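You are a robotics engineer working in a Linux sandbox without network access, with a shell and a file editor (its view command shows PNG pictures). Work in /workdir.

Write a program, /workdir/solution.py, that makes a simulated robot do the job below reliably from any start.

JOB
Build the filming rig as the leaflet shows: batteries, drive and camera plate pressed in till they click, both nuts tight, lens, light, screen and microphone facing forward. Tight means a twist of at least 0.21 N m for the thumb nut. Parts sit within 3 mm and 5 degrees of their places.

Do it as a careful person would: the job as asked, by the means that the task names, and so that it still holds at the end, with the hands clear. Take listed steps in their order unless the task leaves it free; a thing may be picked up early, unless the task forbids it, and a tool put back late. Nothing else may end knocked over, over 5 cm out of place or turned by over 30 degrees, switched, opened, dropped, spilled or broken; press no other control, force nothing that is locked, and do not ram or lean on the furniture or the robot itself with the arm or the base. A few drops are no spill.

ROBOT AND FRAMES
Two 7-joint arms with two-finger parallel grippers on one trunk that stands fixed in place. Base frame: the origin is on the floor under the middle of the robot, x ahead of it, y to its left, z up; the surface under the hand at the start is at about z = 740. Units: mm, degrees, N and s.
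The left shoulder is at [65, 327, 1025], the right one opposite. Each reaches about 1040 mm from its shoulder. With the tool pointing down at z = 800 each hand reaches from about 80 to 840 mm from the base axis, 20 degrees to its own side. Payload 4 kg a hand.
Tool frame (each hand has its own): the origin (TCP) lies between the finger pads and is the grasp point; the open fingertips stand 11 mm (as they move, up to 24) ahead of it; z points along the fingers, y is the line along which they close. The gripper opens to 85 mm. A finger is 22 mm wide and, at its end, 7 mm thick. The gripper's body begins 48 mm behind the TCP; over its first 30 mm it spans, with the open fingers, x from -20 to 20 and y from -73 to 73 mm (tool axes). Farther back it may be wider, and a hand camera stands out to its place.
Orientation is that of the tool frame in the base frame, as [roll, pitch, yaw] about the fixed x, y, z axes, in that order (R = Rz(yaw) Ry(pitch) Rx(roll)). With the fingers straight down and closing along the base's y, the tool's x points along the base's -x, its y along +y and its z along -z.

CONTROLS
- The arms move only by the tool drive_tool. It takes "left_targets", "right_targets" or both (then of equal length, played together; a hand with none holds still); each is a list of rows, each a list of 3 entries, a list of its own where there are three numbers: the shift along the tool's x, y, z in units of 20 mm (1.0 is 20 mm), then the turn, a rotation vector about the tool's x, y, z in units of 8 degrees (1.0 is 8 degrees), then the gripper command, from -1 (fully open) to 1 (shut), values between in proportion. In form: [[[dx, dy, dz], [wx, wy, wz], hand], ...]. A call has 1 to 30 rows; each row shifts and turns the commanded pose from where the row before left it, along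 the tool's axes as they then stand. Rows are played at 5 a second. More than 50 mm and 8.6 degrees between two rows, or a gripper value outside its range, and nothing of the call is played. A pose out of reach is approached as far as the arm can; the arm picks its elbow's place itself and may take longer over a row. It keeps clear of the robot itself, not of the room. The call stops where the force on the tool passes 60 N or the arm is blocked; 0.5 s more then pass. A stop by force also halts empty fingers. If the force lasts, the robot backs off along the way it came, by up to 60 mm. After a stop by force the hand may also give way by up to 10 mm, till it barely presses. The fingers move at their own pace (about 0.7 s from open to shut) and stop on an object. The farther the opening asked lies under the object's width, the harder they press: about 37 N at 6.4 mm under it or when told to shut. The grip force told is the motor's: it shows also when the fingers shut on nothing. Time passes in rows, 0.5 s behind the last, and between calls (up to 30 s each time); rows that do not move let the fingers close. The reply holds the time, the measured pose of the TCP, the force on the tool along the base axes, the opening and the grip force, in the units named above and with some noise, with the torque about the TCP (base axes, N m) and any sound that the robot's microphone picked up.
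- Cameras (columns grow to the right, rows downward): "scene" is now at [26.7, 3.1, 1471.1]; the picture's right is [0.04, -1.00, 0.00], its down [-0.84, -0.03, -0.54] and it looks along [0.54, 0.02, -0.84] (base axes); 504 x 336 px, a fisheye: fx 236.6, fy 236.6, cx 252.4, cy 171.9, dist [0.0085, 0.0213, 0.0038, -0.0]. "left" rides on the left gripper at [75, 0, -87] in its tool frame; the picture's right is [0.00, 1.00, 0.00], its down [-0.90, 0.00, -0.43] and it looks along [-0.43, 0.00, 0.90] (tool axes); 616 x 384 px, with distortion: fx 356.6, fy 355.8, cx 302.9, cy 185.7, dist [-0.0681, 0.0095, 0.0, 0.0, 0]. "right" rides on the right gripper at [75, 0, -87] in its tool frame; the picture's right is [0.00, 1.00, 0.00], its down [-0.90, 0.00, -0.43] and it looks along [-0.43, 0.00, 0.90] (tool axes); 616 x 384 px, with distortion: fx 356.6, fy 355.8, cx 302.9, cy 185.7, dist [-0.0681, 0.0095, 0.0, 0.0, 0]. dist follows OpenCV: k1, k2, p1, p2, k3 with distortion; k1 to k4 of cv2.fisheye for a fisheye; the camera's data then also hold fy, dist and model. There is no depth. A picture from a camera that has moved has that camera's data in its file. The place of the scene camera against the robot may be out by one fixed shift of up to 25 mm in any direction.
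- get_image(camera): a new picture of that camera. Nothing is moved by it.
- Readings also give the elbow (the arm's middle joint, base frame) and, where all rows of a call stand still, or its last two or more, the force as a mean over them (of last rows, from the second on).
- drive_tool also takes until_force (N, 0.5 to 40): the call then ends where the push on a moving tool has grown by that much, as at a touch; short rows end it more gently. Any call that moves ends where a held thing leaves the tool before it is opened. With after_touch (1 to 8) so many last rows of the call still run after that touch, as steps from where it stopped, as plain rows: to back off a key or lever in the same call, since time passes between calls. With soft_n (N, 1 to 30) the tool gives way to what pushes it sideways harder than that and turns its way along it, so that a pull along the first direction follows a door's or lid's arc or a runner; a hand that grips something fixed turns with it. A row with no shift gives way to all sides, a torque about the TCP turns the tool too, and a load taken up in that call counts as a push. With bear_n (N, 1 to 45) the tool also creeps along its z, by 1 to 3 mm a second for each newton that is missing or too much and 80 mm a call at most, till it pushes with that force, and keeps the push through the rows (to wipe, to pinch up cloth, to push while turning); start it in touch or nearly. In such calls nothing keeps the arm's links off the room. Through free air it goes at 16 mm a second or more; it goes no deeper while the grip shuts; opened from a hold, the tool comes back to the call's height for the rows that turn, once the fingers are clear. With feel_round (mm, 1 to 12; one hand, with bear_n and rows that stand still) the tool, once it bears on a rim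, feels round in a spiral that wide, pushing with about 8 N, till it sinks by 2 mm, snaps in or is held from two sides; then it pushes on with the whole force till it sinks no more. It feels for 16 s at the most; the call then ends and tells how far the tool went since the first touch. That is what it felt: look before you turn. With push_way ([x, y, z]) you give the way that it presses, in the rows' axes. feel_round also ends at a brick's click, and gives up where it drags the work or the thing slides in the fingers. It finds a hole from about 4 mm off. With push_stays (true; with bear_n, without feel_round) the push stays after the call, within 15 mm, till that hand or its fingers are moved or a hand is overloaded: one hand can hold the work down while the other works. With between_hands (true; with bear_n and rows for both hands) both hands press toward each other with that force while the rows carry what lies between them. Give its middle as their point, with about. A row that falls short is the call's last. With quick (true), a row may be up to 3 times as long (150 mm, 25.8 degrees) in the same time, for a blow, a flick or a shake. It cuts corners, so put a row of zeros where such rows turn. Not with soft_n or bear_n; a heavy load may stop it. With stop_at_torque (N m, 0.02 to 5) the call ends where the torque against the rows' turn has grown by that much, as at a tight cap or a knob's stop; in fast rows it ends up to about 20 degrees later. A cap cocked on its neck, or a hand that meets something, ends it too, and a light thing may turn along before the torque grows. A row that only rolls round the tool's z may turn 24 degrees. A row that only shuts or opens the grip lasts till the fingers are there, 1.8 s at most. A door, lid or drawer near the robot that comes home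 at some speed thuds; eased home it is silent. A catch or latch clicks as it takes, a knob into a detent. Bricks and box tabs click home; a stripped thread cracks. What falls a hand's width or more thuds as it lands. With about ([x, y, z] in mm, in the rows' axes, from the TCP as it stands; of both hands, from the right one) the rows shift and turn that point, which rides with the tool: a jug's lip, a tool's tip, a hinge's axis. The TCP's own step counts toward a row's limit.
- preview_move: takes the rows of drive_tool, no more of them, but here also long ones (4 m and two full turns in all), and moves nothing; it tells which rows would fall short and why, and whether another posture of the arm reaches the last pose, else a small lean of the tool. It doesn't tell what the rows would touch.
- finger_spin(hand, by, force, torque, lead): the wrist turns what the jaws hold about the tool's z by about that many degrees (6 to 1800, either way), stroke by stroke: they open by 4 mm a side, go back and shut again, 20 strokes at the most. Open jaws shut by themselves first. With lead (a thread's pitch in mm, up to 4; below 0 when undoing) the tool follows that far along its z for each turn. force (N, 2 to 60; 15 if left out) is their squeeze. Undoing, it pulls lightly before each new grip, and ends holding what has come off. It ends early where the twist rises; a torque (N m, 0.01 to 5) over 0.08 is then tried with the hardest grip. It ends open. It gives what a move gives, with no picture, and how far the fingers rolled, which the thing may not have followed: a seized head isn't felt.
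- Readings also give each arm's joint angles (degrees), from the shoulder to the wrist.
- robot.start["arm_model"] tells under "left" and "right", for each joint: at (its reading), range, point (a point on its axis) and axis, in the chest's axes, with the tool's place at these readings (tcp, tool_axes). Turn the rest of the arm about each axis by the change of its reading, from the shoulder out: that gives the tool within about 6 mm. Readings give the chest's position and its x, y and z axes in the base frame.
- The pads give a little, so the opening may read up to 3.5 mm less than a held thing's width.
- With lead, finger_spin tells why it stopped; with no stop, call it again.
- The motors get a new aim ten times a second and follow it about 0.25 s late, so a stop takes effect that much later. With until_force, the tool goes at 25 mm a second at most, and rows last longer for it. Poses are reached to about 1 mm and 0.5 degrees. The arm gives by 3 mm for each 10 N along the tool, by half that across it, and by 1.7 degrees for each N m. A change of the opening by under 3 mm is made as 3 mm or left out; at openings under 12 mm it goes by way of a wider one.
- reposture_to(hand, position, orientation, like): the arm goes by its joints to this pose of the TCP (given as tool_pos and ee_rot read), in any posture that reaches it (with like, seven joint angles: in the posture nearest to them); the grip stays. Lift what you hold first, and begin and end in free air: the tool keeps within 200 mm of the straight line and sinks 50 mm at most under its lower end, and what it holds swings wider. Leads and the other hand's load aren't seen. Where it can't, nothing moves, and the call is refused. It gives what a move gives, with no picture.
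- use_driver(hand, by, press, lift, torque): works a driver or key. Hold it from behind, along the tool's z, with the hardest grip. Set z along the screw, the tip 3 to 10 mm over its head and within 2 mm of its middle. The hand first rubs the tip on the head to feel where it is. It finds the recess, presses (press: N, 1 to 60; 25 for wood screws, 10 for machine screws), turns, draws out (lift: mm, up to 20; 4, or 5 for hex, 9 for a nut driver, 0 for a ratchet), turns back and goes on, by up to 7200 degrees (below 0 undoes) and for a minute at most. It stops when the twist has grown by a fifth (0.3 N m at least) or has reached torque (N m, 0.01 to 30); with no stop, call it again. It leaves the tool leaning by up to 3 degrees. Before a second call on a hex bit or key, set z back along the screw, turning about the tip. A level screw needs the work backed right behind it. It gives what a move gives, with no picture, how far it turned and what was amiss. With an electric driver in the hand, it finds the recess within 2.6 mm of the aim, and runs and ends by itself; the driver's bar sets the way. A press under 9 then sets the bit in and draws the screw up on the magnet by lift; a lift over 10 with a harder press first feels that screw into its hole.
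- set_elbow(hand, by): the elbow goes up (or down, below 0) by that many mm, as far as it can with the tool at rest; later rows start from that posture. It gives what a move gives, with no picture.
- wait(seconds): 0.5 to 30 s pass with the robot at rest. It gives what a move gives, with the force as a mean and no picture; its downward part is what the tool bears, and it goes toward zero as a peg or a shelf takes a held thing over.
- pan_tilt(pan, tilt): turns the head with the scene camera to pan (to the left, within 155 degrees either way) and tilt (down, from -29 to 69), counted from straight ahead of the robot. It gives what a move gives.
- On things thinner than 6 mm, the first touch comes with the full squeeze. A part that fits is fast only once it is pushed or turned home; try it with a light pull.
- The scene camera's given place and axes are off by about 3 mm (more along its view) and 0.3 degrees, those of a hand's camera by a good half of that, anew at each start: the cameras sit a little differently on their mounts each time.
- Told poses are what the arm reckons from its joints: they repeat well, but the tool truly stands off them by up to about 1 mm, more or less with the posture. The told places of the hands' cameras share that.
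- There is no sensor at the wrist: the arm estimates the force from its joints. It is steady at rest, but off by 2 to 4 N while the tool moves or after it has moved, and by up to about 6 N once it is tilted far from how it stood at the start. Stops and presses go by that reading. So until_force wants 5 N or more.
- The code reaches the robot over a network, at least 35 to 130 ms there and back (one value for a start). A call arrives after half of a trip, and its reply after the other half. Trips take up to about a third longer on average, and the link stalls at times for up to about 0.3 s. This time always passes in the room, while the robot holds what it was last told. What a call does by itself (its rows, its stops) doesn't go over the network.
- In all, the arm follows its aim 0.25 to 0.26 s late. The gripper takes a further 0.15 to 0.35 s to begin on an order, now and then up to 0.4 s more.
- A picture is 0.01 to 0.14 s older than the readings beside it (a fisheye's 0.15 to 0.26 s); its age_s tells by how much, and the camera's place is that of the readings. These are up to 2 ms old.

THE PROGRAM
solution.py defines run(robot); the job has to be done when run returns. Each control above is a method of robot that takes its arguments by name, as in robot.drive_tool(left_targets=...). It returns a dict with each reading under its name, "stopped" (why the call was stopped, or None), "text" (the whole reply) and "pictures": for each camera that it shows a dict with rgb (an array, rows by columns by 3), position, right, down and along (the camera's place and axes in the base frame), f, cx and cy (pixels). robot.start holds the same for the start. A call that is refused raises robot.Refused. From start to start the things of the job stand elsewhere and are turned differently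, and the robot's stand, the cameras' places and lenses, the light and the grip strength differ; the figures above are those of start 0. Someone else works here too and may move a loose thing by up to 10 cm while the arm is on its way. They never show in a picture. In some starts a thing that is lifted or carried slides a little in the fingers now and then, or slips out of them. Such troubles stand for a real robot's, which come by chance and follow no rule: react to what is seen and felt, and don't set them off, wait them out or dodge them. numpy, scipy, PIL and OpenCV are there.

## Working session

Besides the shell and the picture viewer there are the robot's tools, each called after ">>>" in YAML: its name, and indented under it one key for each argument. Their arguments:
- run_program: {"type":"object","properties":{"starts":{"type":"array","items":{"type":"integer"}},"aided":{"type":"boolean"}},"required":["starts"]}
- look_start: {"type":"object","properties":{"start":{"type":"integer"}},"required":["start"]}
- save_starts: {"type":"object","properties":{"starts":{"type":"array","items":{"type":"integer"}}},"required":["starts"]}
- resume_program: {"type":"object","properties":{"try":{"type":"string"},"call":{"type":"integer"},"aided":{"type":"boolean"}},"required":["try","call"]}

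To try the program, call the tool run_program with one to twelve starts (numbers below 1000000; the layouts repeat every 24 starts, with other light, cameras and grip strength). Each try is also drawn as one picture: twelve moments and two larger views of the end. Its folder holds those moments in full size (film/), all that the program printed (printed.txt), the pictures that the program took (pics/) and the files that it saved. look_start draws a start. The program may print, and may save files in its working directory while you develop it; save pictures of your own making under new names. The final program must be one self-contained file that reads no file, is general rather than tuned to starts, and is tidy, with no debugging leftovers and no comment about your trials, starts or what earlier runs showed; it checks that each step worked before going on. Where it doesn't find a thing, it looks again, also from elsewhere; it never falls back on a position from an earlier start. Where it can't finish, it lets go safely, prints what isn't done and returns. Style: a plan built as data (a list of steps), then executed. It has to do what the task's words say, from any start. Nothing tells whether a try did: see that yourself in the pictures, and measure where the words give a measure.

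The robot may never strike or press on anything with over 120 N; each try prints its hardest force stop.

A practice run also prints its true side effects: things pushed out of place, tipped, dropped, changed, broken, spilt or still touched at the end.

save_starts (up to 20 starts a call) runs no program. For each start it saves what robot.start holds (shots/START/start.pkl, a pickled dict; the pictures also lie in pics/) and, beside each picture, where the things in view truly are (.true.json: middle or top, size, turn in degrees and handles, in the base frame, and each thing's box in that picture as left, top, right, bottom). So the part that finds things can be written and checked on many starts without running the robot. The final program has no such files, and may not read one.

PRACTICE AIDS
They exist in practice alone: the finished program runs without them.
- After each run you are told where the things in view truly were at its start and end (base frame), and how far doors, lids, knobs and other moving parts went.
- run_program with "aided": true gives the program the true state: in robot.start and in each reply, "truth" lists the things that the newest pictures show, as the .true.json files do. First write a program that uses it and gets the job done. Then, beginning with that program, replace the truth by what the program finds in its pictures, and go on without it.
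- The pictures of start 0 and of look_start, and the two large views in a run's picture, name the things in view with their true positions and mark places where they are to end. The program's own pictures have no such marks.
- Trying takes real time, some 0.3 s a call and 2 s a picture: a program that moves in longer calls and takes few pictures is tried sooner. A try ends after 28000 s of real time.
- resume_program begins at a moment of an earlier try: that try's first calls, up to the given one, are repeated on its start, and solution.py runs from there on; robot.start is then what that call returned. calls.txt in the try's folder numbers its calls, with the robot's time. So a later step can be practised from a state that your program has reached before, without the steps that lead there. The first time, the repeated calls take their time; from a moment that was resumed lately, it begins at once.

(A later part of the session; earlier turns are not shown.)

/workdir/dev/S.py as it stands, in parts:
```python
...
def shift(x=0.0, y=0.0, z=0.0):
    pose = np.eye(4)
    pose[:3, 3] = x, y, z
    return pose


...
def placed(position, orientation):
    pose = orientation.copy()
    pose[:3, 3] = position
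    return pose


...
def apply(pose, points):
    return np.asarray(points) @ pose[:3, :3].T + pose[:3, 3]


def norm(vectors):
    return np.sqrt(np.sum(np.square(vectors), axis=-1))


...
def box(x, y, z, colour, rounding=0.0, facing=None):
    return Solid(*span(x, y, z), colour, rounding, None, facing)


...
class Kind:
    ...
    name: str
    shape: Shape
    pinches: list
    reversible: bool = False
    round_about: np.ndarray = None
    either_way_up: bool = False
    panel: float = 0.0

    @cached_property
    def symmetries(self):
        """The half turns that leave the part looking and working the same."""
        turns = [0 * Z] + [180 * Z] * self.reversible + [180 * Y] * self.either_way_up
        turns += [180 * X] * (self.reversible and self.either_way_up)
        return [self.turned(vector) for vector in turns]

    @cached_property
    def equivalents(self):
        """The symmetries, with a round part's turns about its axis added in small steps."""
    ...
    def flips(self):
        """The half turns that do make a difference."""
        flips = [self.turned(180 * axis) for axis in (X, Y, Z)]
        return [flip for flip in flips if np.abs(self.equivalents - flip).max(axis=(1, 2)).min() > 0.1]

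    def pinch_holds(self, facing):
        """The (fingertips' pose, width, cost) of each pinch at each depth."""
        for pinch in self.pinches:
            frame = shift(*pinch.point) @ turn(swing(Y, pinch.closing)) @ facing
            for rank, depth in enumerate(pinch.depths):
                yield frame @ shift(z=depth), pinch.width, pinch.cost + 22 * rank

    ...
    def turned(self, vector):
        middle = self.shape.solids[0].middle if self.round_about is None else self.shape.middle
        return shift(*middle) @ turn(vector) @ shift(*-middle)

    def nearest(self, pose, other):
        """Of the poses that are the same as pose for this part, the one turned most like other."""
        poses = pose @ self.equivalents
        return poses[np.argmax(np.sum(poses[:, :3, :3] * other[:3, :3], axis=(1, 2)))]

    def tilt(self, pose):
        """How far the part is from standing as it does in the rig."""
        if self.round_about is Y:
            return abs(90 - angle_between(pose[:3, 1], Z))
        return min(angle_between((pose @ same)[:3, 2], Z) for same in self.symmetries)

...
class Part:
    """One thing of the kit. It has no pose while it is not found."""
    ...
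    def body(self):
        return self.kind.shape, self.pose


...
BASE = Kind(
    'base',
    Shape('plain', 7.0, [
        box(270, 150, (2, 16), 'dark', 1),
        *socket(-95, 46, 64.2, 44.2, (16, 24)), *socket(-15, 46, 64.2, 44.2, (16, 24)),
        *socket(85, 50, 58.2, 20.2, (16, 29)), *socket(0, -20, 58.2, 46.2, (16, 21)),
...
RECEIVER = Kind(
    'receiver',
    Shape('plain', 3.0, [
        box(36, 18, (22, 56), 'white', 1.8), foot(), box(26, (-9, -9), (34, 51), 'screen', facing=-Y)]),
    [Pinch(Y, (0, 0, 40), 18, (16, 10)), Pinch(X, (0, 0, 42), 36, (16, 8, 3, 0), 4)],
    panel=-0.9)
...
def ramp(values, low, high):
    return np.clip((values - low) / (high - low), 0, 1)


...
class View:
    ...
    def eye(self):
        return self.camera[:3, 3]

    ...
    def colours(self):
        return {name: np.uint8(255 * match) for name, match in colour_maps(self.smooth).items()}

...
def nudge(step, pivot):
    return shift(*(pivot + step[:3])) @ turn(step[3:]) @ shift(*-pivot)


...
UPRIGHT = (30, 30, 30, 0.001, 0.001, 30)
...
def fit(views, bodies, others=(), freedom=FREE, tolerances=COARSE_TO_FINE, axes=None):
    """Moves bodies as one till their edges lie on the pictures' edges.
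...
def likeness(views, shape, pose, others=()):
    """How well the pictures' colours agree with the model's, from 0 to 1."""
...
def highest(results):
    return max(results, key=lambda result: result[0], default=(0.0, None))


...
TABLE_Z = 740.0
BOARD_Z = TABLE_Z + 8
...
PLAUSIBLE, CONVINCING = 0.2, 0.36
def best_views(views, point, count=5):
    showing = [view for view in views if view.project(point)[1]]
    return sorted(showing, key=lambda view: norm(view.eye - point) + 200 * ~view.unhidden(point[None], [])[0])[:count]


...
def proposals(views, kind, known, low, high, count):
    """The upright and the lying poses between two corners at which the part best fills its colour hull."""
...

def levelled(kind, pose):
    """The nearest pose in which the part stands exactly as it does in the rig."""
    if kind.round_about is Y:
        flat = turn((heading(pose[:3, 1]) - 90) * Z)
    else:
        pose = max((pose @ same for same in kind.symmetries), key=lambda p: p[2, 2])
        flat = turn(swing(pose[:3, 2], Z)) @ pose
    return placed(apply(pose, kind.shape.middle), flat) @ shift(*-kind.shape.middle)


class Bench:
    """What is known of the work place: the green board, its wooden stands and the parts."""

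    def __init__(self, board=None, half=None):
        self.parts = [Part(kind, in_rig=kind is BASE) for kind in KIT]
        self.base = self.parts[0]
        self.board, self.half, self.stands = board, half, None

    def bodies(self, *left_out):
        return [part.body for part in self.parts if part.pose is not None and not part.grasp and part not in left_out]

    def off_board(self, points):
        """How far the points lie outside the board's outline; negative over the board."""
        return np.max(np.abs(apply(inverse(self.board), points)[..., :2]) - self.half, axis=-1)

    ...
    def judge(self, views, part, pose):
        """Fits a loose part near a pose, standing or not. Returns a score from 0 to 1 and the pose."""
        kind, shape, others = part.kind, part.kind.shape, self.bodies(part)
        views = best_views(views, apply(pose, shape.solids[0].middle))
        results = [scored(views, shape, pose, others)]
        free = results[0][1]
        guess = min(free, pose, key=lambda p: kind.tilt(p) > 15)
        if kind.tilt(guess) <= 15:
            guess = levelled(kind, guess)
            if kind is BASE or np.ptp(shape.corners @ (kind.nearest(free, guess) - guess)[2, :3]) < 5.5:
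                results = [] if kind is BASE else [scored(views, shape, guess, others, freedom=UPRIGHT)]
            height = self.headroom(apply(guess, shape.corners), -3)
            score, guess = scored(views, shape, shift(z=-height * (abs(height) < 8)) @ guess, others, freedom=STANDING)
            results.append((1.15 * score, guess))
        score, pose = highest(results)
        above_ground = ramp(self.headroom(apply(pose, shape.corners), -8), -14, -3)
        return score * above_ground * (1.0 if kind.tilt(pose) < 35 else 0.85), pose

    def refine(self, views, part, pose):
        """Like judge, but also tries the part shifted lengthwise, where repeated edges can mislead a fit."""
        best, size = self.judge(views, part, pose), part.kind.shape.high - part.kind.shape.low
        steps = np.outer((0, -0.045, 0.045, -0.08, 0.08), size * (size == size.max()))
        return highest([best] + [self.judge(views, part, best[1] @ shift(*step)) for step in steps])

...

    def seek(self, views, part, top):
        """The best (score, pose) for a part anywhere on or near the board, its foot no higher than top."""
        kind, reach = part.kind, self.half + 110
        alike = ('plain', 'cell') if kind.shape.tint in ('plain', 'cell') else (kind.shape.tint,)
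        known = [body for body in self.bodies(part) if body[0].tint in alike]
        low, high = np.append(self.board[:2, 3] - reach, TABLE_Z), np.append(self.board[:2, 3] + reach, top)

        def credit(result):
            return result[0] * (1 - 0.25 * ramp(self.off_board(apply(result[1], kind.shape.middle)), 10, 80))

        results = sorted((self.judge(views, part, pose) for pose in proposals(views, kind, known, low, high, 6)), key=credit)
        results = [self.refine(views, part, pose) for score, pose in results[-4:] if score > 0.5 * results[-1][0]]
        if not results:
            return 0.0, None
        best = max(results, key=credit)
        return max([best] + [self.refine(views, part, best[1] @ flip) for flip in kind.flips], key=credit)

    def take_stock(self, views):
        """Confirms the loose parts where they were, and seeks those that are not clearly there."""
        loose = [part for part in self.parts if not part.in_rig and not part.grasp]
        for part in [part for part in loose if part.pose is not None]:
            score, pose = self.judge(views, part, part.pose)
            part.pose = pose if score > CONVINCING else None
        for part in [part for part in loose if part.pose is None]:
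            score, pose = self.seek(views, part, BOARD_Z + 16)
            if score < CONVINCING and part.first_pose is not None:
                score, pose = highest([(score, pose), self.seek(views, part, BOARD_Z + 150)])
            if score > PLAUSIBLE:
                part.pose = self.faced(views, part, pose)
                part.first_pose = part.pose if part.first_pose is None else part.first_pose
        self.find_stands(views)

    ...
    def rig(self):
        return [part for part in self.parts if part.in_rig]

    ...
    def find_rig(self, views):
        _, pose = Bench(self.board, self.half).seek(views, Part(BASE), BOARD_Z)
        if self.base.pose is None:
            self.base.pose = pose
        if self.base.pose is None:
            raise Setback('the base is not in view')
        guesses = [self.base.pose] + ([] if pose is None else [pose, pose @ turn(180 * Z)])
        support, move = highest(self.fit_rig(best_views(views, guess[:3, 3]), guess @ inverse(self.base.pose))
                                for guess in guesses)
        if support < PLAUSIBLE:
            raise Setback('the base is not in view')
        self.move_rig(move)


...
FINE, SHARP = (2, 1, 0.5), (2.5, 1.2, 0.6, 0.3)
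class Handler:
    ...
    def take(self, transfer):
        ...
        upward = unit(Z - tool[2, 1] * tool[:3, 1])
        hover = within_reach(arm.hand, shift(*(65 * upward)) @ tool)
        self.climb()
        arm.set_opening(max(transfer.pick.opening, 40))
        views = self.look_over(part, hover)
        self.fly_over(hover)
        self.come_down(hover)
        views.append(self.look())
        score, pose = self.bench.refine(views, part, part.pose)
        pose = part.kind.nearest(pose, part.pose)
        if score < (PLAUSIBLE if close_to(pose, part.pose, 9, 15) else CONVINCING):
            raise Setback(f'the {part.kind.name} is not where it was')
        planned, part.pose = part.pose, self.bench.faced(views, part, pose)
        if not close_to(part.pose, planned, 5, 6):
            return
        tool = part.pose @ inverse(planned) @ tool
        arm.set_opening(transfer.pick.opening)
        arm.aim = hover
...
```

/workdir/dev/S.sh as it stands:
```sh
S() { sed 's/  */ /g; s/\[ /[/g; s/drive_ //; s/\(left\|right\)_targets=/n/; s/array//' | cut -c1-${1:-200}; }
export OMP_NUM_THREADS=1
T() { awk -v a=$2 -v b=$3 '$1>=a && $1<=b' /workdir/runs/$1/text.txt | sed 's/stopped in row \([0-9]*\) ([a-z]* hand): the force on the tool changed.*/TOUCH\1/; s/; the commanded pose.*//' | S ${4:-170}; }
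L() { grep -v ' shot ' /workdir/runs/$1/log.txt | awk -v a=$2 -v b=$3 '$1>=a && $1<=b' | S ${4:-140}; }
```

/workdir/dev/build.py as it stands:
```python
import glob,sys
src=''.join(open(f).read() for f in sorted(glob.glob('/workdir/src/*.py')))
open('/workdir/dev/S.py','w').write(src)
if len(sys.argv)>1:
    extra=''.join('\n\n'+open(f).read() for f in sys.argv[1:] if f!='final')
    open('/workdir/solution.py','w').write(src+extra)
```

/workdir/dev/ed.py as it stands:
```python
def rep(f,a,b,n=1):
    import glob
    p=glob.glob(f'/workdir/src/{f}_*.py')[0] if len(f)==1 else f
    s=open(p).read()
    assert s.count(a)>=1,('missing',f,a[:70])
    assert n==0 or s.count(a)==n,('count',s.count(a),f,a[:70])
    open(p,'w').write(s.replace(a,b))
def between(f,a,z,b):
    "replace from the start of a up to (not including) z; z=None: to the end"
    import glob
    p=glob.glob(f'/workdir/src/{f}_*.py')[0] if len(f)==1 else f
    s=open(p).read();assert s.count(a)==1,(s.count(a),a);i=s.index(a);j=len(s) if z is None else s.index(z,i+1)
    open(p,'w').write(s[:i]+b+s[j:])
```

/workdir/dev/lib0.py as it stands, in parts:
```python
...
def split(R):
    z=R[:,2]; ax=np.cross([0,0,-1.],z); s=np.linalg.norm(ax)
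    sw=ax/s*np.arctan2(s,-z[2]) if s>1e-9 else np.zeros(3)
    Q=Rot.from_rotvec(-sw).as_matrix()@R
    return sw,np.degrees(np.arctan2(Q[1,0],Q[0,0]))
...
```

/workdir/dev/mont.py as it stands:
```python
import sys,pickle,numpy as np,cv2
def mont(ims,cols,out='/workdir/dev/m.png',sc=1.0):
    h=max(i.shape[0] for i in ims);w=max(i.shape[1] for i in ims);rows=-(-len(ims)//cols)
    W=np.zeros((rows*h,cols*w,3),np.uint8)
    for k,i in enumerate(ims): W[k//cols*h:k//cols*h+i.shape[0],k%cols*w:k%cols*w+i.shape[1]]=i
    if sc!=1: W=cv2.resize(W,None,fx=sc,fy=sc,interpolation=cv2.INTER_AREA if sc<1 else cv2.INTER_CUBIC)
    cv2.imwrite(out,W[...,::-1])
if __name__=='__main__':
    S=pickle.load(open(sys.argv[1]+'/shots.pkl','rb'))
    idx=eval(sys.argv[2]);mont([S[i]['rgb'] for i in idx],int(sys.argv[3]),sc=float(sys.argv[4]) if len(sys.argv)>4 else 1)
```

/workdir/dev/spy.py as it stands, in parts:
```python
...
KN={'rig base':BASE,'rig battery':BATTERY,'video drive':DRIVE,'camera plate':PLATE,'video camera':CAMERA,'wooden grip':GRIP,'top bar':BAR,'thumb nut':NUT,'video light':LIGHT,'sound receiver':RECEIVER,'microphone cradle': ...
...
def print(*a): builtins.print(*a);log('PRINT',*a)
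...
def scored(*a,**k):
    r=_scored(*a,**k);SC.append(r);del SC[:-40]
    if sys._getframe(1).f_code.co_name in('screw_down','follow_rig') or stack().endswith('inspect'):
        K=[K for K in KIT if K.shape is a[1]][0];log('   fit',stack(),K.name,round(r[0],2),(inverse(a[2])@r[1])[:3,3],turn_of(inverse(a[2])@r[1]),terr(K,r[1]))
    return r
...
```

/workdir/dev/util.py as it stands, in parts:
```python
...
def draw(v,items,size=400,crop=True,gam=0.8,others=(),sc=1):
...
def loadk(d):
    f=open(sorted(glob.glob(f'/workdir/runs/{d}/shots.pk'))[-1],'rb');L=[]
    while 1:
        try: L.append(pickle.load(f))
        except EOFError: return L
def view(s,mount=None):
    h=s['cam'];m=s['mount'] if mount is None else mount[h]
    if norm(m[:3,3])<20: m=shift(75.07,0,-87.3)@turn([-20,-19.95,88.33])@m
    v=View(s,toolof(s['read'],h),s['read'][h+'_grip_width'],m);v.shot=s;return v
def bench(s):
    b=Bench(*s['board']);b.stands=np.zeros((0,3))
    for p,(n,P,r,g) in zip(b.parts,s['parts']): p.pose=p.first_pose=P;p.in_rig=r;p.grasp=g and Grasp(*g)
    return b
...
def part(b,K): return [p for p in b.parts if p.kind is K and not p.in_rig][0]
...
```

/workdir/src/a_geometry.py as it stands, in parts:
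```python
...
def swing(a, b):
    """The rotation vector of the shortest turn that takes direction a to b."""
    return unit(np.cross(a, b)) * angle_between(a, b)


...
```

View /workdir/dev/m.png

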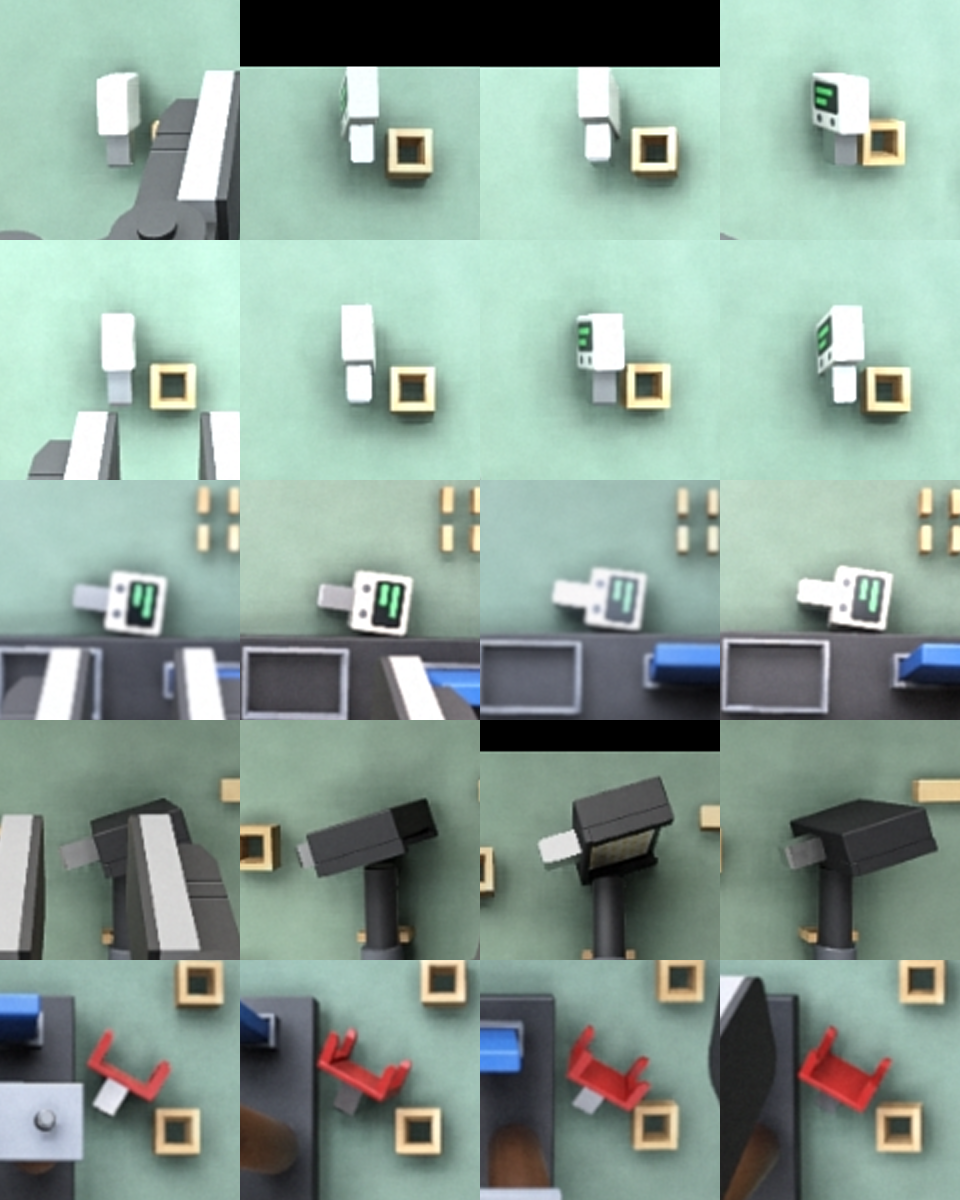

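```bash
cd /workdir/dev; . ./S.sh; cat > t2.py <<'E'
from util import *
ims=[]
for run,n in (('015_start64',580),('015_start64',746)):
    S=[s for s in loadk(run) if n-46<s['n']<=n and 'survey' in s['where']]
    b=bench(S[-1]);p=part(b,RECEIVER);p.pose=None;V=[view(s) for s in S];K=RECEIVER
    known=[body for body in b.bodies(p) if body[0].tint in ('plain','cell')];reach=b.half+110
    low, high = np.append(b.board[:2, 3] - reach, TABLE_Z), np.append(b.board[:2, 3] + reach, BOARD_Z+16)
    for P in proposals(V,K,known,low,high,6):
        r=b.judge(V,p,P);print(apply(P,K.shape.middle),round(K.tilt(P)),'->',round(r[0],2),apply(r[1],K.shape.middle).round(),round(K.tilt(r[1])))
    print()
print([r[2,:3].round(2) for r in K.rests])
for v in best_views(V,np.array([637,158,766]),2)+best_views(V,np.array([800,-500,766]),1):
    ims+=[v.rgb,np.dstack([v.colours[c] for c in('plain','screen','white')])]
mont(ims,2)
E
python3 t2.py
```

```text
[647.52 159.52 768.  ] 0 -> 0.0 [648. 159. 756.] 0
[647.52 159.52 768.  ] 0 -> 0.0 [649. 159. 756.] 0
[647.52 159.52 768.  ] 0 -> 0.0 [649. 159. 756.] 0
[ 803.52 -616.48  776.  ] 0 -> 0.13 [ 802. -613.  776.] 0
[ 819.52 -548.48  792.  ] 0 -> 0.1 [ 813. -545.  794.] 0
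[ 787.52 -132.48  768.  ] 0 -> 0.27 [ 784. -131.  768.] 0
[635.52 159.52 768.  ] 64 -> 0.2 [637. 158. 766.] 89
[651.52 159.52 768.  ] 64 -> 0.1 [655. 159. 761.] 68
[651.52 159.52 768.  ] 64 -> 0.15 [654. 158. 761.] 64
[ 807.52 -612.48  760.  ] 64 -> 0.21 [ 806. -612.  756.] 54
[ 807.52 -616.48  760.  ] 64 -> 0.27 [ 806. -618.  757.] 61
[ 803.52 -640.48  760.  ] 64 -> 0.22 [ 802. -642.  763.] 57

[ 851.52 -336.48  776.  ] 0 -> 0.09 [ 845. -336.  768.] 0
[647.52 159.52 768.  ] 0 -> 0.0 [648. 159. 756.] 0
[643.52 159.52 768.  ] 0 -> 0.0 [648. 159. 756.] 0
[ 847.52 -516.48  784.  ] 0 -> 0.24 [ 847. -517.  775.] 0
[ 839.52 -516.48  792.  ] 0 -> 0.16 [ 832. -515.  787.] 0
[ 847.52 -324.48  768.  ] 0 -> 0.15 [ 844. -319.  768.] 0
[651.52 159.52 768.  ] 64 -> 0.1 [653. 159. 761.] 62
[ 855.52 -340.48  764.  ] 90 -> 0.17 [ 853. -338.  763.] 86
[647.52 155.52 784.  ] 180 -> 0.11 [648. 159. 778.] 177
[639.52 159.52 772.  ] 90 -> 0.2 [638. 158. 766.] 89
[ 851.52 -340.48  756.  ] 90 -> 0.1 [ 854. -338.  749.] 81
[ 851.52 -320.48  776.  ] 180 -> 0.08 [ 853. -321.  771.] 172

[array([0., 0., 1.]), array([0., 1., 0.]), array([ 0., -1.,  0.]), array([ 0.,  0., -1.]), array([1., 0., 0.]), array([-1.,  0.,  0.]), array([0.9 , 0.  , 0.44]), array([-0.9 ,  0.  ,  0.44])]
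```

View /workdir/dev/m.png

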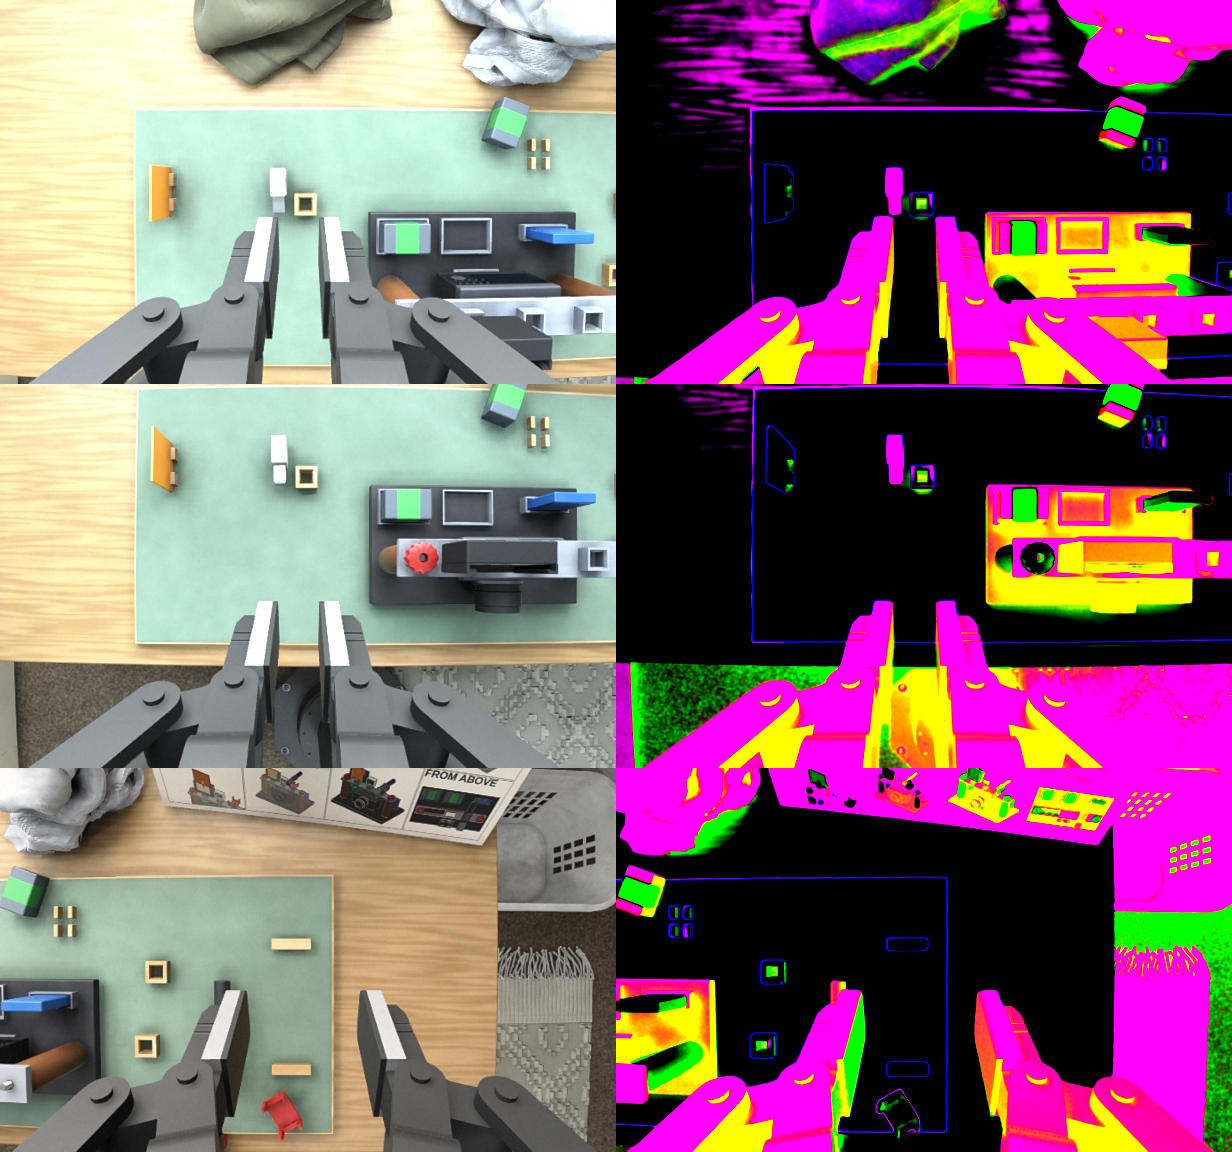

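```bash
cd /workdir/dev; . ./S.sh; cat > e1.py <<'E'
from ed import *
between('e','    def seek(self','    def take_stock','''    def seek(self, views, part, on_rig=False):
        """The best (score, pose) for a part anywhere on or near the board, or else up on the rig."""
        kind, reach = part.kind, self.half + 110
        alike = ('plain', 'cell') if kind.shape.tint in ('plain', 'cell') else (kind.shape.tint,)
        known = [body for body in self.bodies(part) if body[0].tint in alike]
        low, high = self.board[:3, 3] - [*reach, BOARD_Z - TABLE_Z], self.board[:3, 3] + [*reach, 16]
        if on_rig:
            corners = apply(self.base.pose, BASE.shape.corners)
            low, high = corners.min(axis=0), corners.max(axis=0) + 16 * Z

        def credit(result):
            return result[0] * (1 - 0.4 * ramp(self.off_board(apply(result[1], kind.shape.middle)), 10, 70))

        def likeliest(results, count):
            results = sorted(results, key=credit)
            return [result[1] for result in results[-count:] if credit(result) >= 0.5 * credit(results[-1])]

        found = [self.judge(views, part, pose) for pose in proposals(views, kind, known, low, high, 6)]
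        found += [self.judge(views, part, pose @ flip) for pose in likeliest(found, 5) for flip in kind.flips]
        found = [self.refine(views, part, pose) for pose in likeliest(found, 4)]
        found += [self.refine(views, part, pose @ flip) for pose in likeliest(found, 1) for flip in kind.flips]
        return max(found, key=credit, default=(0.0, None))

''')
rep('e','self.seek(views, part, BOARD_Z + 16)','self.seek(views, part)')
rep('e','self.seek(views, part, BOARD_Z + 150)','self.seek(views, part, on_rig=True)')
rep('e','seek(views, Part(BASE), BOARD_Z)','seek(views, Part(BASE))')
E
python3 e1.py; python3 build.py spy.py
cat > tl.py <<'E'
"regression: seek every loose part that is not upright, in every later survey"
from util import *
import S as M
M.log=lambda *a:0
for d in sorted(glob.glob('/workdir/runs/'+sys.argv[1])):
    run=d.split('/')[-1]
    try: A=loadk(run)
    except IndexError: continue
    G=[list(g) for k,g in itertools.groupby(A,lambda s:'survey' in s['where']) if k];del A;done={}
    for S in G:
        for S in [S] if len(S)==20 else [S[i:i+14] for i in range(0,len(S),14)]:
            if len(S)!=14: continue
            T={(t['name'],tuple(t['centre'])):t for s in S for t in s['truth'] if t['name'] in KN and t['tilt']>20 and t['name']!='microphone'}
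            for key,t in T.items():
                K=KN[t['name']];done[key]=done.get(key,0)+1
                if done[key]>2 or K.either_way_up and t['tilt']>170: continue
                b=bench(S[-1]);V=[view(s) for s in S];c=np.array(t['centre'])
                others=[u['centre'] for s in S for u in s['truth'] if u['name']==t['name'] and norm(c-u['centre'])>15]
                L=[p for p in b.parts if p.kind is K and not p.in_rig and not p.grasp and not(others and p.pose is not None and norm(apply(p.pose,K.shape.middle)-others[0])<10)]
                if not L: continue
                p=L[0];p.pose=None;t0=time.time()
                sc,P=b.seek(V,p);on=0
                if sc<CONVINCING: sc,P=highest([(sc,P),b.seek(V,p,True)]);on=1
                e=norm(apply(P,K.shape.middle)-c);tt=min(t['tilt'],180-t['tilt']) if K.either_way_up else t['tilt']
                builtins.print(run[:3],run[9:],S[-1]['n'],K.name,t['tilt'],round(sc,2),round(e,1),round(K.tilt(P)),on,f'{time.time()-t0:.0f}s','BAD'*bool(e>4 or abs(K.tilt(P)-tt)>10),flush=True)
E
(python3 tl.py '015_start5*' > /tmp/o1 2>&1 &  python3 tl.py '015_start6*' > /tmp/o2 2>&1; wait); cat /tmp/o1 /tmp/o2
```

```text
Traceback (most recent call last):
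  File "/workdir/dev/tl.py", line 25, in <module>
    builtins.print(run[:3],run[9:],S[-1]['n'],K.name,t['tilt'],round(sc,2),round(e,1),round(K.tilt(P)),on,f'{time.time()-t0:.0f}s','BAD'*bool(e>4 or abs(K.tilt(P)-tt)>10),flush=True)
    ^^^^^^^^
NameError: name 'builtins' is not defined. Did you forget to import 'builtins'?
Traceback (most recent call last):
  File "/workdir/dev/tl.py", line 25, in <module>
    builtins.print(run[:3],run[9:],S[-1]['n'],K.name,t['tilt'],round(sc,2),round(e,1),round(K.tilt(P)),on,f'{time.time()-t0:.0f}s','BAD'*bool(e>4 or abs(K.tilt(P)-tt)>10),flush=True)
    ^^^^^^^^
NameError: name 'builtins' is not defined. Did you forget to import 'builtins'?
```

```bash
cd /workdir/dev; . ./S.sh; sed -i 's/builtins.print/print/' tl.py; (timeout 560 python3 tl.py '015_start5*' > /tmp/o1 2>&1 &  timeout 560 python3 tl.py '015_start6*' > /tmp/o2 2>&1; wait); cat /tmp/o1 /tmp/o2
```

```text
015 53 524 wooden grip 90 0.36 0.6 89 1 3s 
015 53 928 cradle 68 0.41 0.9 69 0 2s 
015 54 165 thumb nut 31 0.5 1.9 32 0 1s 
015 54 165 thumb nut 26 0.53 0.8 27 0 1s 
015 54 165 drive 90 0.56 0.7 90 0 2s 
015 54 298 thumb nut 31 0.58 2.3 33 0 1s 
015 54 298 thumb nut 26 0.55 1.0 26 0 1s 
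015 54 947 light 90 0.45 3.0 90 0 6s 
015 54 947 cradle 68 0.46 2.0 69 0 2s 
015 54 1112 cradle 68 0.42 0.7 69 0 3s 
015 54 1112 thumb nut 28 0.52 1.0 30 0 1s 
015 54 1155 thumb nut 28 0.54 1.4 30 0 1s 
015 54 1391 filter 90 0.51 2.6 89 0 1s 
015 54 1452 filter 90 0.53 2.3 89 0 1s 
015 54 1513 filter 99 0.53 2.3 79 0 1s 
015 54 1589 filter 74 0.5 2.8 74 0 1s 
015 56 168 thumb nut 23 0.43 1.9 27 0 1s 
015 56 168 drive 76 0.44 2.2 75 0 1s 
015 56 276 thumb nut 23 0.34 2.2 28 1 1s 
015 56 759 receiver 90 0.32 4.1 89 1 8s BAD
015 56 802 receiver 90 0.28 3.0 90 1 7s 
015 56 972 receiver 90 0.27 4.7 91 1 8s BAD
015 56 1055 receiver 90 0.27 468.1 105 1 7s BAD
015 56 1151 filter 90 0.62 2.4 89 0 1s 
015 56 1260 thumb nut 22 0.41 2.3 24 0 1s 
015 60 163 drive 104 0.53 1.4 77 0 1s 
015 60 642 receiver 90 0.4 1.8 91 0 4s 
015 60 893 filter 70 0.6 1.8 70 0 1s 
015 63 564 light 90 0.26 1.1 91 1 9s 
015 63 607 light 90 0.26 1.3 90 1 9s 
015 63 751 light 90 0.31 1.8 90 1 9s 
015 63 809 light 90 0.24 1.3 90 1 6s 
015 64 162 thumb nut 24 0.5 1.1 27 0 1s 
015 64 261 thumb nut 24 0.54 0.6 27 0 1s 
015 64 401 wooden grip 90 0.38 2.5 90 0 1s 
015 64 401 receiver 90 0.26 15.8 179 1 7s BAD
015 64 580 receiver 90 0.46 0.6 89 0 4s 
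015 64 746 thumb nut 23 0.54 0.2 25 0 1s 
015 64 822 thumb nut 23 0.55 0.4 25 0 1s 
015 64 1007 receiver 90 0.44 1.5 89 0 4s 
015 64 1134 filter 90 0.43 1.6 90 0 1s 
015 64 1134 receiver 180 0.25 0.6 179 1 5s 
015 64 1239 receiver 180 0.35 0.8 180 1 8s 
015 65 290 drive 101 0.51 0.5 81 0 1s 
015 65 561 wooden grip 90 0.33 1.1 90 1 2s 
015 65 823 light 81 0.45 2.1 80 0 7s 
015 65 960 receiver 90 0.28 625.4 120 1 8s BAD
015 65 1007 receiver 90 0.44 0.7 92 0 5s 
015 65 1184 cradle 68 0.02 973.5 90 1 2s BAD
015 65 1227 cradle 68 0.02 977.5 90 1 2s BAD
015 65 1463 filter 90 0.57 1.6 89 0 1s 
015 65 1523 filter 90 0.42 1.4 89 0 1s 
015 67 244 thumb nut 21 0.48 0.6 19 0 1s 
015 67 673 cradle 53 0.45 0.6 53 0 3s 
```

```bash
cd /workdir/dev; . ./S.sh; grep -i receiver ../runs/015_start56/log.txt | S 150 | sed -n 6,32p; cat > t3.py <<'E'
from util import *
A=loadk('015_start56');K=RECEIVER;ims=[]
S=[s for s in A if 756<s['n']<=814];b=bench(S[-1]);p=part(b,K);V=[view(s) for s in S]
c=np.array([633,-65,757.]);V=best_views(V,c,5)
P=placed(c,p.pose)@shift(*-K.shape.middle);print(P)
m,sup=fit(V,[(K.shape,P)],b.bodies(p),tolerances=FINE);print(sup,likeness(V,K.shape,m@P,b.bodies(p)),apply(m@P,K.shape.middle))
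for Q in (P,p.pose): ims+=[draw(v,[(K.shape,Q)],240,others=b.bodies(p)) for v in V]
for v in V:
    v.rgb=np.dstack([v.colours[c] for c in('plain','screen','white')]);ims.append(draw(v,[(K.shape,P)],240))
mont(ims,5)
E
python3 t3.py
```

```text
331 635s seek receiver 0.36 (([708.9, -83.6, 778.8]), 0) err [0.9 -0.6 2.8] yaw 0.2 tilt 0.0/0 4s
331 635s seek receiver 0.36 (([708.9, -83.6, 778.8]), 0) err [0.9 -0.6 2.8] yaw 0.2 tilt 0.0/0 15s
442 821s seek receiver 0.34 (([708.9, -83.8, 778.5]), 0) err [-0.1 0.2 2.5] yaw 0.1 tilt 0.0/0 4s
442 821s seek receiver 0.34 (([708.9, -83.8, 778.5]), 0) err [-0.1 0.2 2.5] yaw 0.1 tilt 0.0/0 16s
695 1501s STEP stand the receiver in its shoe
695 1501s plan receiver 6 16.2 right (18, 0.0, 0, 0, 15, 34) 0.1s
706 1526s judge receiver 0.42 [709. -82.4 777.8] 0 err [-0. 1.6 1.8] yaw 0.3 tilt 0.0/0
712 1536s DROP receiver
715 1542s PRINT stand the receiver in its shoe: dropped
759 1601s seek receiver 0.32 (([632.8, -65. , 761.2]), 89) err [-0.2 0. 4.2] yaw 0.4 tilt 89.3/90 4s
759 1601s seek receiver 0.2 (([368.3, 96. , 912.7]), 0) err [-264.7 161. 155.7] yaw 133.2 tilt 0.0/90 18s
759 1601s plan receiver 6 inf None None 0.3s
759 1601s plan receiver 288 inf None None 0.4s
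759 1601s PRINT stand the receiver in its shoe: the receiver lies where it cannot be gripped
802 1691s seek receiver 0.4 (([774. , -579.8, 807.8]), 13) err [141. -514.8 50.8] yaw 97.4 tilt 13.0/90 4s
802 1691s plan receiver 6 97.8 right (18, 0.0, 0, 13, 96, 34) 0.1s
814 1720s judge receiver 0.14 [779.7 -579.8 789.1] 0 err [146.7 -514.8 32.1] yaw -80.8 tilt 0.0/90
814 1720s PRINT stand the receiver in its shoe: the receiver is not where it was
858 1783s seek receiver 0.31 (([633.1, -65.3, 759.9]), 90) err [0.1 -0.3 2.9] yaw -179.9 tilt 90.1/90 4s
858 1783s seek receiver 0.23 (([769.6, -492.6, 851.2]), 64) err [136.6 -427.6 94.2] yaw 116.3 tilt 63.9/90 16s
858 1783s plan receiver 6 inf None None 0.3s
858 1783s plan receiver 288 inf None None 0.5s
858 1783s PRINT stand the receiver in its shoe: the receiver lies where it cannot be gripped
901 1869s seek receiver 0.31 (([633.3, -64.7, 764. ]), 87) err [0.3 0.3 7. ] yaw -179.7 tilt 87.4/90 5s
901 1869s seek receiver 0.31 (([633.3, -64.7, 764. ]), 87) err [0.3 0.3 7. ] yaw -179.7 tilt 87.4/90 18s
901 1869s plan receiver 6 inf None None 0.4s
901 1869s plan receiver 288 559.8 right (np.float64(34.0), 100, 90, 15, 42, np.float64(50.0)) 0.6s
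[[  0.01  -0.98  -0.2  638.5 ]
 [  0.99  -0.01   0.11 -68.1 ]
 [ -0.11  -0.2    0.97 729.72]
 [  0.     0.     0.     1.  ]]
0.24600472661020478 0.35770202020202024 [631.38 -62.82 754.6 ]
```

View /workdir/dev/m.png

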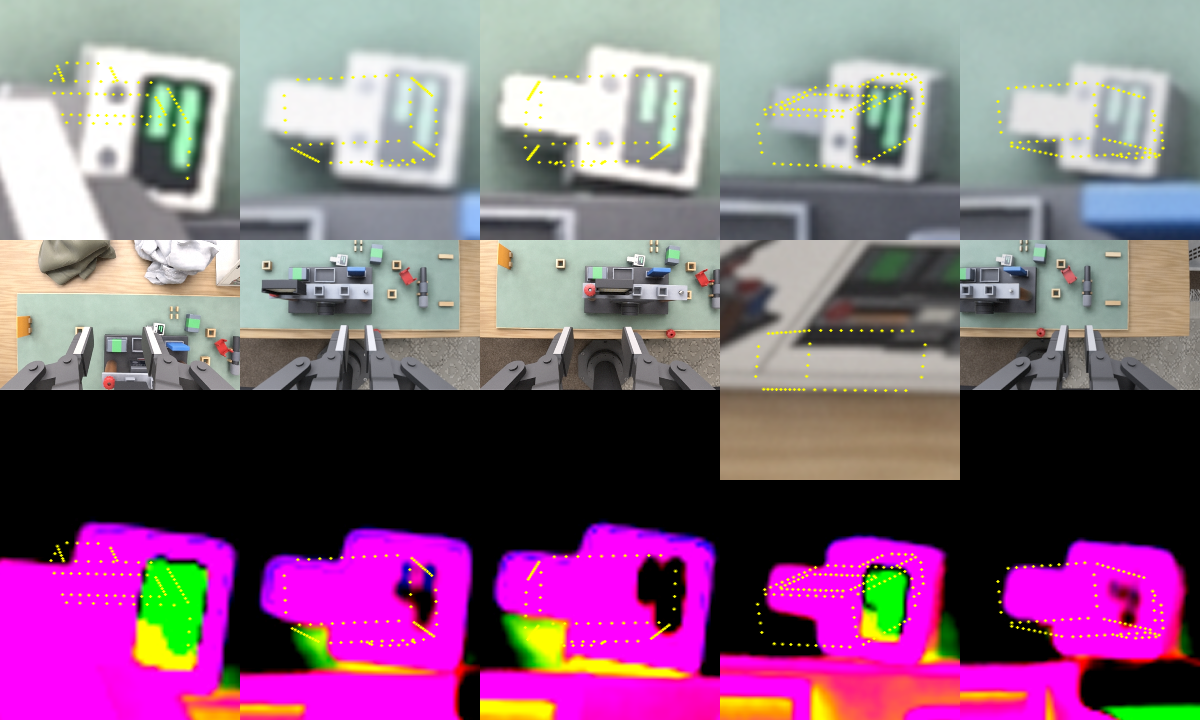

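```bash
cd /workdir/dev; . ./S.sh; cat > e1.py <<'E'
from ed import *
between('c','''        """The half turns that do make''','    def pinch_holds','''        """The turns that do make a difference, though they leave the main body looking much the same."""
        half = self.shape.solids[0].half
        flips = [self.turned(vector) for vector in Rotation.create_group('O').as_rotvec(degrees=True)]
        return [flip for flip in flips if np.abs(self.equivalents - flip).max(axis=(1, 2)).min() > 0.1
                and np.allclose(np.abs(flip[:3, :3] @ half), half, atol=1.5)]

''')
rep('c','''    @cached_property
    def rests(self):''','''    def sinking(self, pose):
        """The least turn that brings the part to lie exactly in one of its rests."""
        ups = (np.array(self.rests)[:, None] @ self.equivalents)[..., 2, :3].reshape(-1, 3) @ pose[:3, :3].T
        return swing(ups[np.argmax(ups[:, 2])], Z)

    @cached_property
    def rests(self):''')
between('e','def levelled','class Bench','')
between('e','        guess = min(free, pose','            height = self','''        guess = min(free, pose, key=lambda p: norm(kind.sinking(p)) > 15)
        if norm(kind.sinking(guess)) <= 15:
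            guess = nudge(np.append(0 * Z, kind.sinking(guess)), apply(guess, shape.middle)) @ guess
            if kind is BASE or np.ptp(shape.corners @ (kind.nearest(free, guess) - guess)[2, :3]) < 5.5:
                results = [] if kind is BASE else [scored(views, shape, guess, others, freedom=UPRIGHT)]
''')
rep('e','''                score, pose = highest([(score, pose), self.seek(views, part, on_rig=True)])''','''                aloft = self.seek(views, part, on_rig=True)
                score, pose = aloft if aloft[0] > 1.4 * score else (score, pose)''')
rep('h','''        score, pose = self.bench.refine(views, part, part.pose)
''','''        flips = part.kind.flips if part.kind.tilt(part.pose) > 35 else []
        score, pose = highest(self.bench.refine(views, part, part.pose @ flip) for flip in (np.eye(4), *flips))
''')
rep('c',"box(36, 18, (22, 56), 'white', 1.8)","box(36.4, 18.4, (21.6, 56.2), 'white', 1.4)")
E
python3 e1.py; grep -n levelled ../src/*; python3 build.py spy.py; cat ../src/a_geometry.py | sed -n 1,102p; cat tf.py
```

```text
"""Builds the filming rig of the leaflet with two arms and their hand cameras.

Every part is modelled as a few boxes and cylinders. The models are fitted to the
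pictures to find the parts, to plan grasps that touch nothing else, and to check each
step. Poses are 4 x 4 matrices; units are mm, degrees, N and N m.
"""
import copy
import itertools
import random
import re
from dataclasses import dataclass, replace
from functools import cached_property, lru_cache
from typing import Callable

import cv2
import numpy as np
from scipy import ndimage
from scipy.spatial import ConvexHull
from scipy.spatial.transform import Rotation


class Setback(Exception):
    """A move or a step did not go as planned."""


# ---------------------------------------------------------------------------- geometry

X, Y, Z = np.eye(3)


def shift(x=0.0, y=0.0, z=0.0):
    pose = np.eye(4)
    pose[:3, 3] = x, y, z
    return pose


def turn(vector):
    """The turn about an axis through the origin, as a rotation vector in degrees."""
    pose = np.eye(4)
    pose[:3, :3] = cv2.Rodrigues(np.radians(np.asarray(vector, float)))[0]
    return pose


def turn_of(pose):
    return Rotation.from_matrix(pose[:3, :3]).as_rotvec(degrees=True)


def pointing_down(yaw, lean=0.0):
    """The tool's orientation with its camera toward yaw and its fingers leaning that way."""
    return turn(yaw * Z) @ turn(-lean * Y) @ turn(180 * X)


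def placed(position, orientation):
    pose = orientation.copy()
    pose[:3, 3] = position
    return pose


def inverse(pose):
    result = np.eye(4)
    result[:3, :3] = pose[:3, :3].T
    result[:3, 3] = -pose[:3, :3].T @ pose[:3, 3]
    return result


def close_to(a, b, distance, angle):
    return norm(a[:3, 3] - b[:3, 3]) < distance and norm(turn_of(inverse(a) @ b)) < angle


def apply(pose, points):
    return np.asarray(points) @ pose[:3, :3].T + pose[:3, 3]


def norm(vectors):
    return np.sqrt(np.sum(np.square(vectors), axis=-1))


def unit(vectors):
    return vectors / np.maximum(norm(vectors), 1e-9)[..., None]


def angle_between(a, b):
    return np.degrees(np.arctan2(norm(np.cross(a, b)), np.dot(a, b)))


def swing(a, b):
    """The rotation vector of the shortest turn that takes direction a to b."""
    return unit(np.cross(a, b)) * angle_between(a, b)


def heading(vector):
    return np.degrees(np.arctan2(vector[1], vector[0]))


def wrap(angle):
    return (angle + 180.0) % 360.0 - 180.0


def spaced(half, step, least=1):
    """Evenly spread offsets within plus and minus half."""
    count = max(least, round(2 * half / step))
    return (np.arange(count) + 0.5) * 2 * half / count - half
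from util import *
import S as M
def truth0(S):
    T={}
    for s in S[:20]:
        for t in s['truth']: T[t['name'],tuple(t['centre'])]=t
    return list(T.values())
for run in sorted(sum([glob.glob('/workdir/runs/'+a) for a in sys.argv[1:]],[])):
    run=run.split('/')[-1];S=loadk(run)[:20];T=truth0(S);sc={};o=Bench.seek
    def w(b,v,p,t): r=o(b,v,p,t);sc[id(p)]=r[0];return r
    Bench.seek=w;t0=time.time();b,V=resurvey(S);Bench.seek=o;out=[]
    pickle.dump(([p.pose for p in b.parts],b.board,b.half,b.stands),open(f'/tmp/b{run[9:]}.pkl','wb'))
    for p in b.parts[1:]:
        K=p.kind
        if p.pose is None: out.append(f'{K.name} MISSING {sc[id(p)]:.2f}');continue
        m=apply(p.pose,K.shape.middle);t=min([t for t in T if KN.get(t['name']) is K],key=lambda t:norm(m-t['centre']))
        dy=wrap(heading(p.pose[:3,1])-90-t['yaw']);dy=0 if K.round_about is Z or t['tilt']>45 else wrap(2*dy)/2 if K.reversible else dy
        if norm(m-t['centre'])>4 or abs(dy)>3 or sc[id(p)]<0.3 or abs(K.tilt(p.pose)-t['tilt'])>6: out.append(f"{K.name} {sc[id(p)]:.2f} {(m-t['centre']).round()} y{dy:.0f} t{K.tilt(p.pose):.0f}/{t['tilt']}")
    print(run,f'{time.time()-t0:.0f}s','; '.join(out),flush=True)
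```

```bash
cd /workdir/dev; . ./S.sh; (timeout 560 python3 tl.py '015_start5*' > /tmp/o1 2>&1 &  timeout 560 python3 tl.py '015_start6*' > /tmp/o2 2>&1; wait); cat /tmp/o1 /tmp/o2 | grep -v nut | cut -c5- | paste - - -
```

```text
53 524 wooden grip 90 0.41 0.9 90 0 2s 	53 928 cradle 68 0.47 0.5 70 0 3s 	54 165 drive 90 0.56 0.8 90 0 3s 
54 947 light 90 0.51 2.9 90 0 9s 	54 947 cradle 68 0.5 0.6 70 0 3s 	54 1112 cradle 68 0.48 0.6 70 0 3s 
54 1391 filter 90 0.53 0.9 90 0 4s 	54 1452 filter 90 0.58 0.9 90 0 4s 	54 1513 filter 99 0.53 2.3 79 0 3s 
54 1589 filter 74 0.5 2.8 74 0 3s 	56 168 drive 76 0.44 2.2 75 0 2s 	56 759 receiver 90 0.33 0.9 90 1 20s 
56 802 receiver 90 0.3 14.7 80 1 19s BAD	56 972 receiver 90 0.26 3.0 90 1 16s 	56 1055 receiver 90 0.26 468.8 107 1 13s BAD
56 1151 filter 90 0.68 1.7 90 0 5s 	60 163 drive 104 0.53 1.4 77 0 2s 	60 642 receiver 90 0.43 0.8 90 0 9s 
60 893 filter 70 0.6 1.8 70 0 3s 	63 564 light 90 0.3 1.3 90 1 15s 	63 607 light 90 0.3 1.2 90 1 14s 
63 751 light 90 0.36 1.9 90 0 10s 	63 809 light 90 0.27 1.3 90 1 9s 	64 401 wooden grip 90 0.42 1.2 90 0 2s 
64 401 receiver 90 0.48 0.9 90 0 10s 	64 580 receiver 90 0.46 0.8 90 0 10s 	64 1007 receiver 90 0.48 1.5 90 0 10s 
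64 1134 filter 90 0.49 1.5 90 0 4s 	64 1134 receiver 180 0.37 0.7 180 0 10s 	64 1239 receiver 180 0.42 0.6 180 0 10s 
65 290 drive 101 0.51 0.5 81 0 2s 	65 561 wooden grip 90 0.36 0.5 90 1 4s 	65 823 light 81 0.45 2.1 80 0 9s 
65 960 receiver 90 0.3 645.5 107 1 14s BAD	65 1007 receiver 90 0.47 0.3 90 0 10s 	65 1184 cradle 68 0.02 957.6 90 1 4s BAD
65 1227 cradle 68 0.02 973.6 90 1 4s BAD	65 1463 filter 90 0.57 1.6 89 0 3s 	65 1523 filter 90 0.48 1.4 90 0 4s 
67 673 cradle 53 0.49 0.6 55 0 3s 		
```

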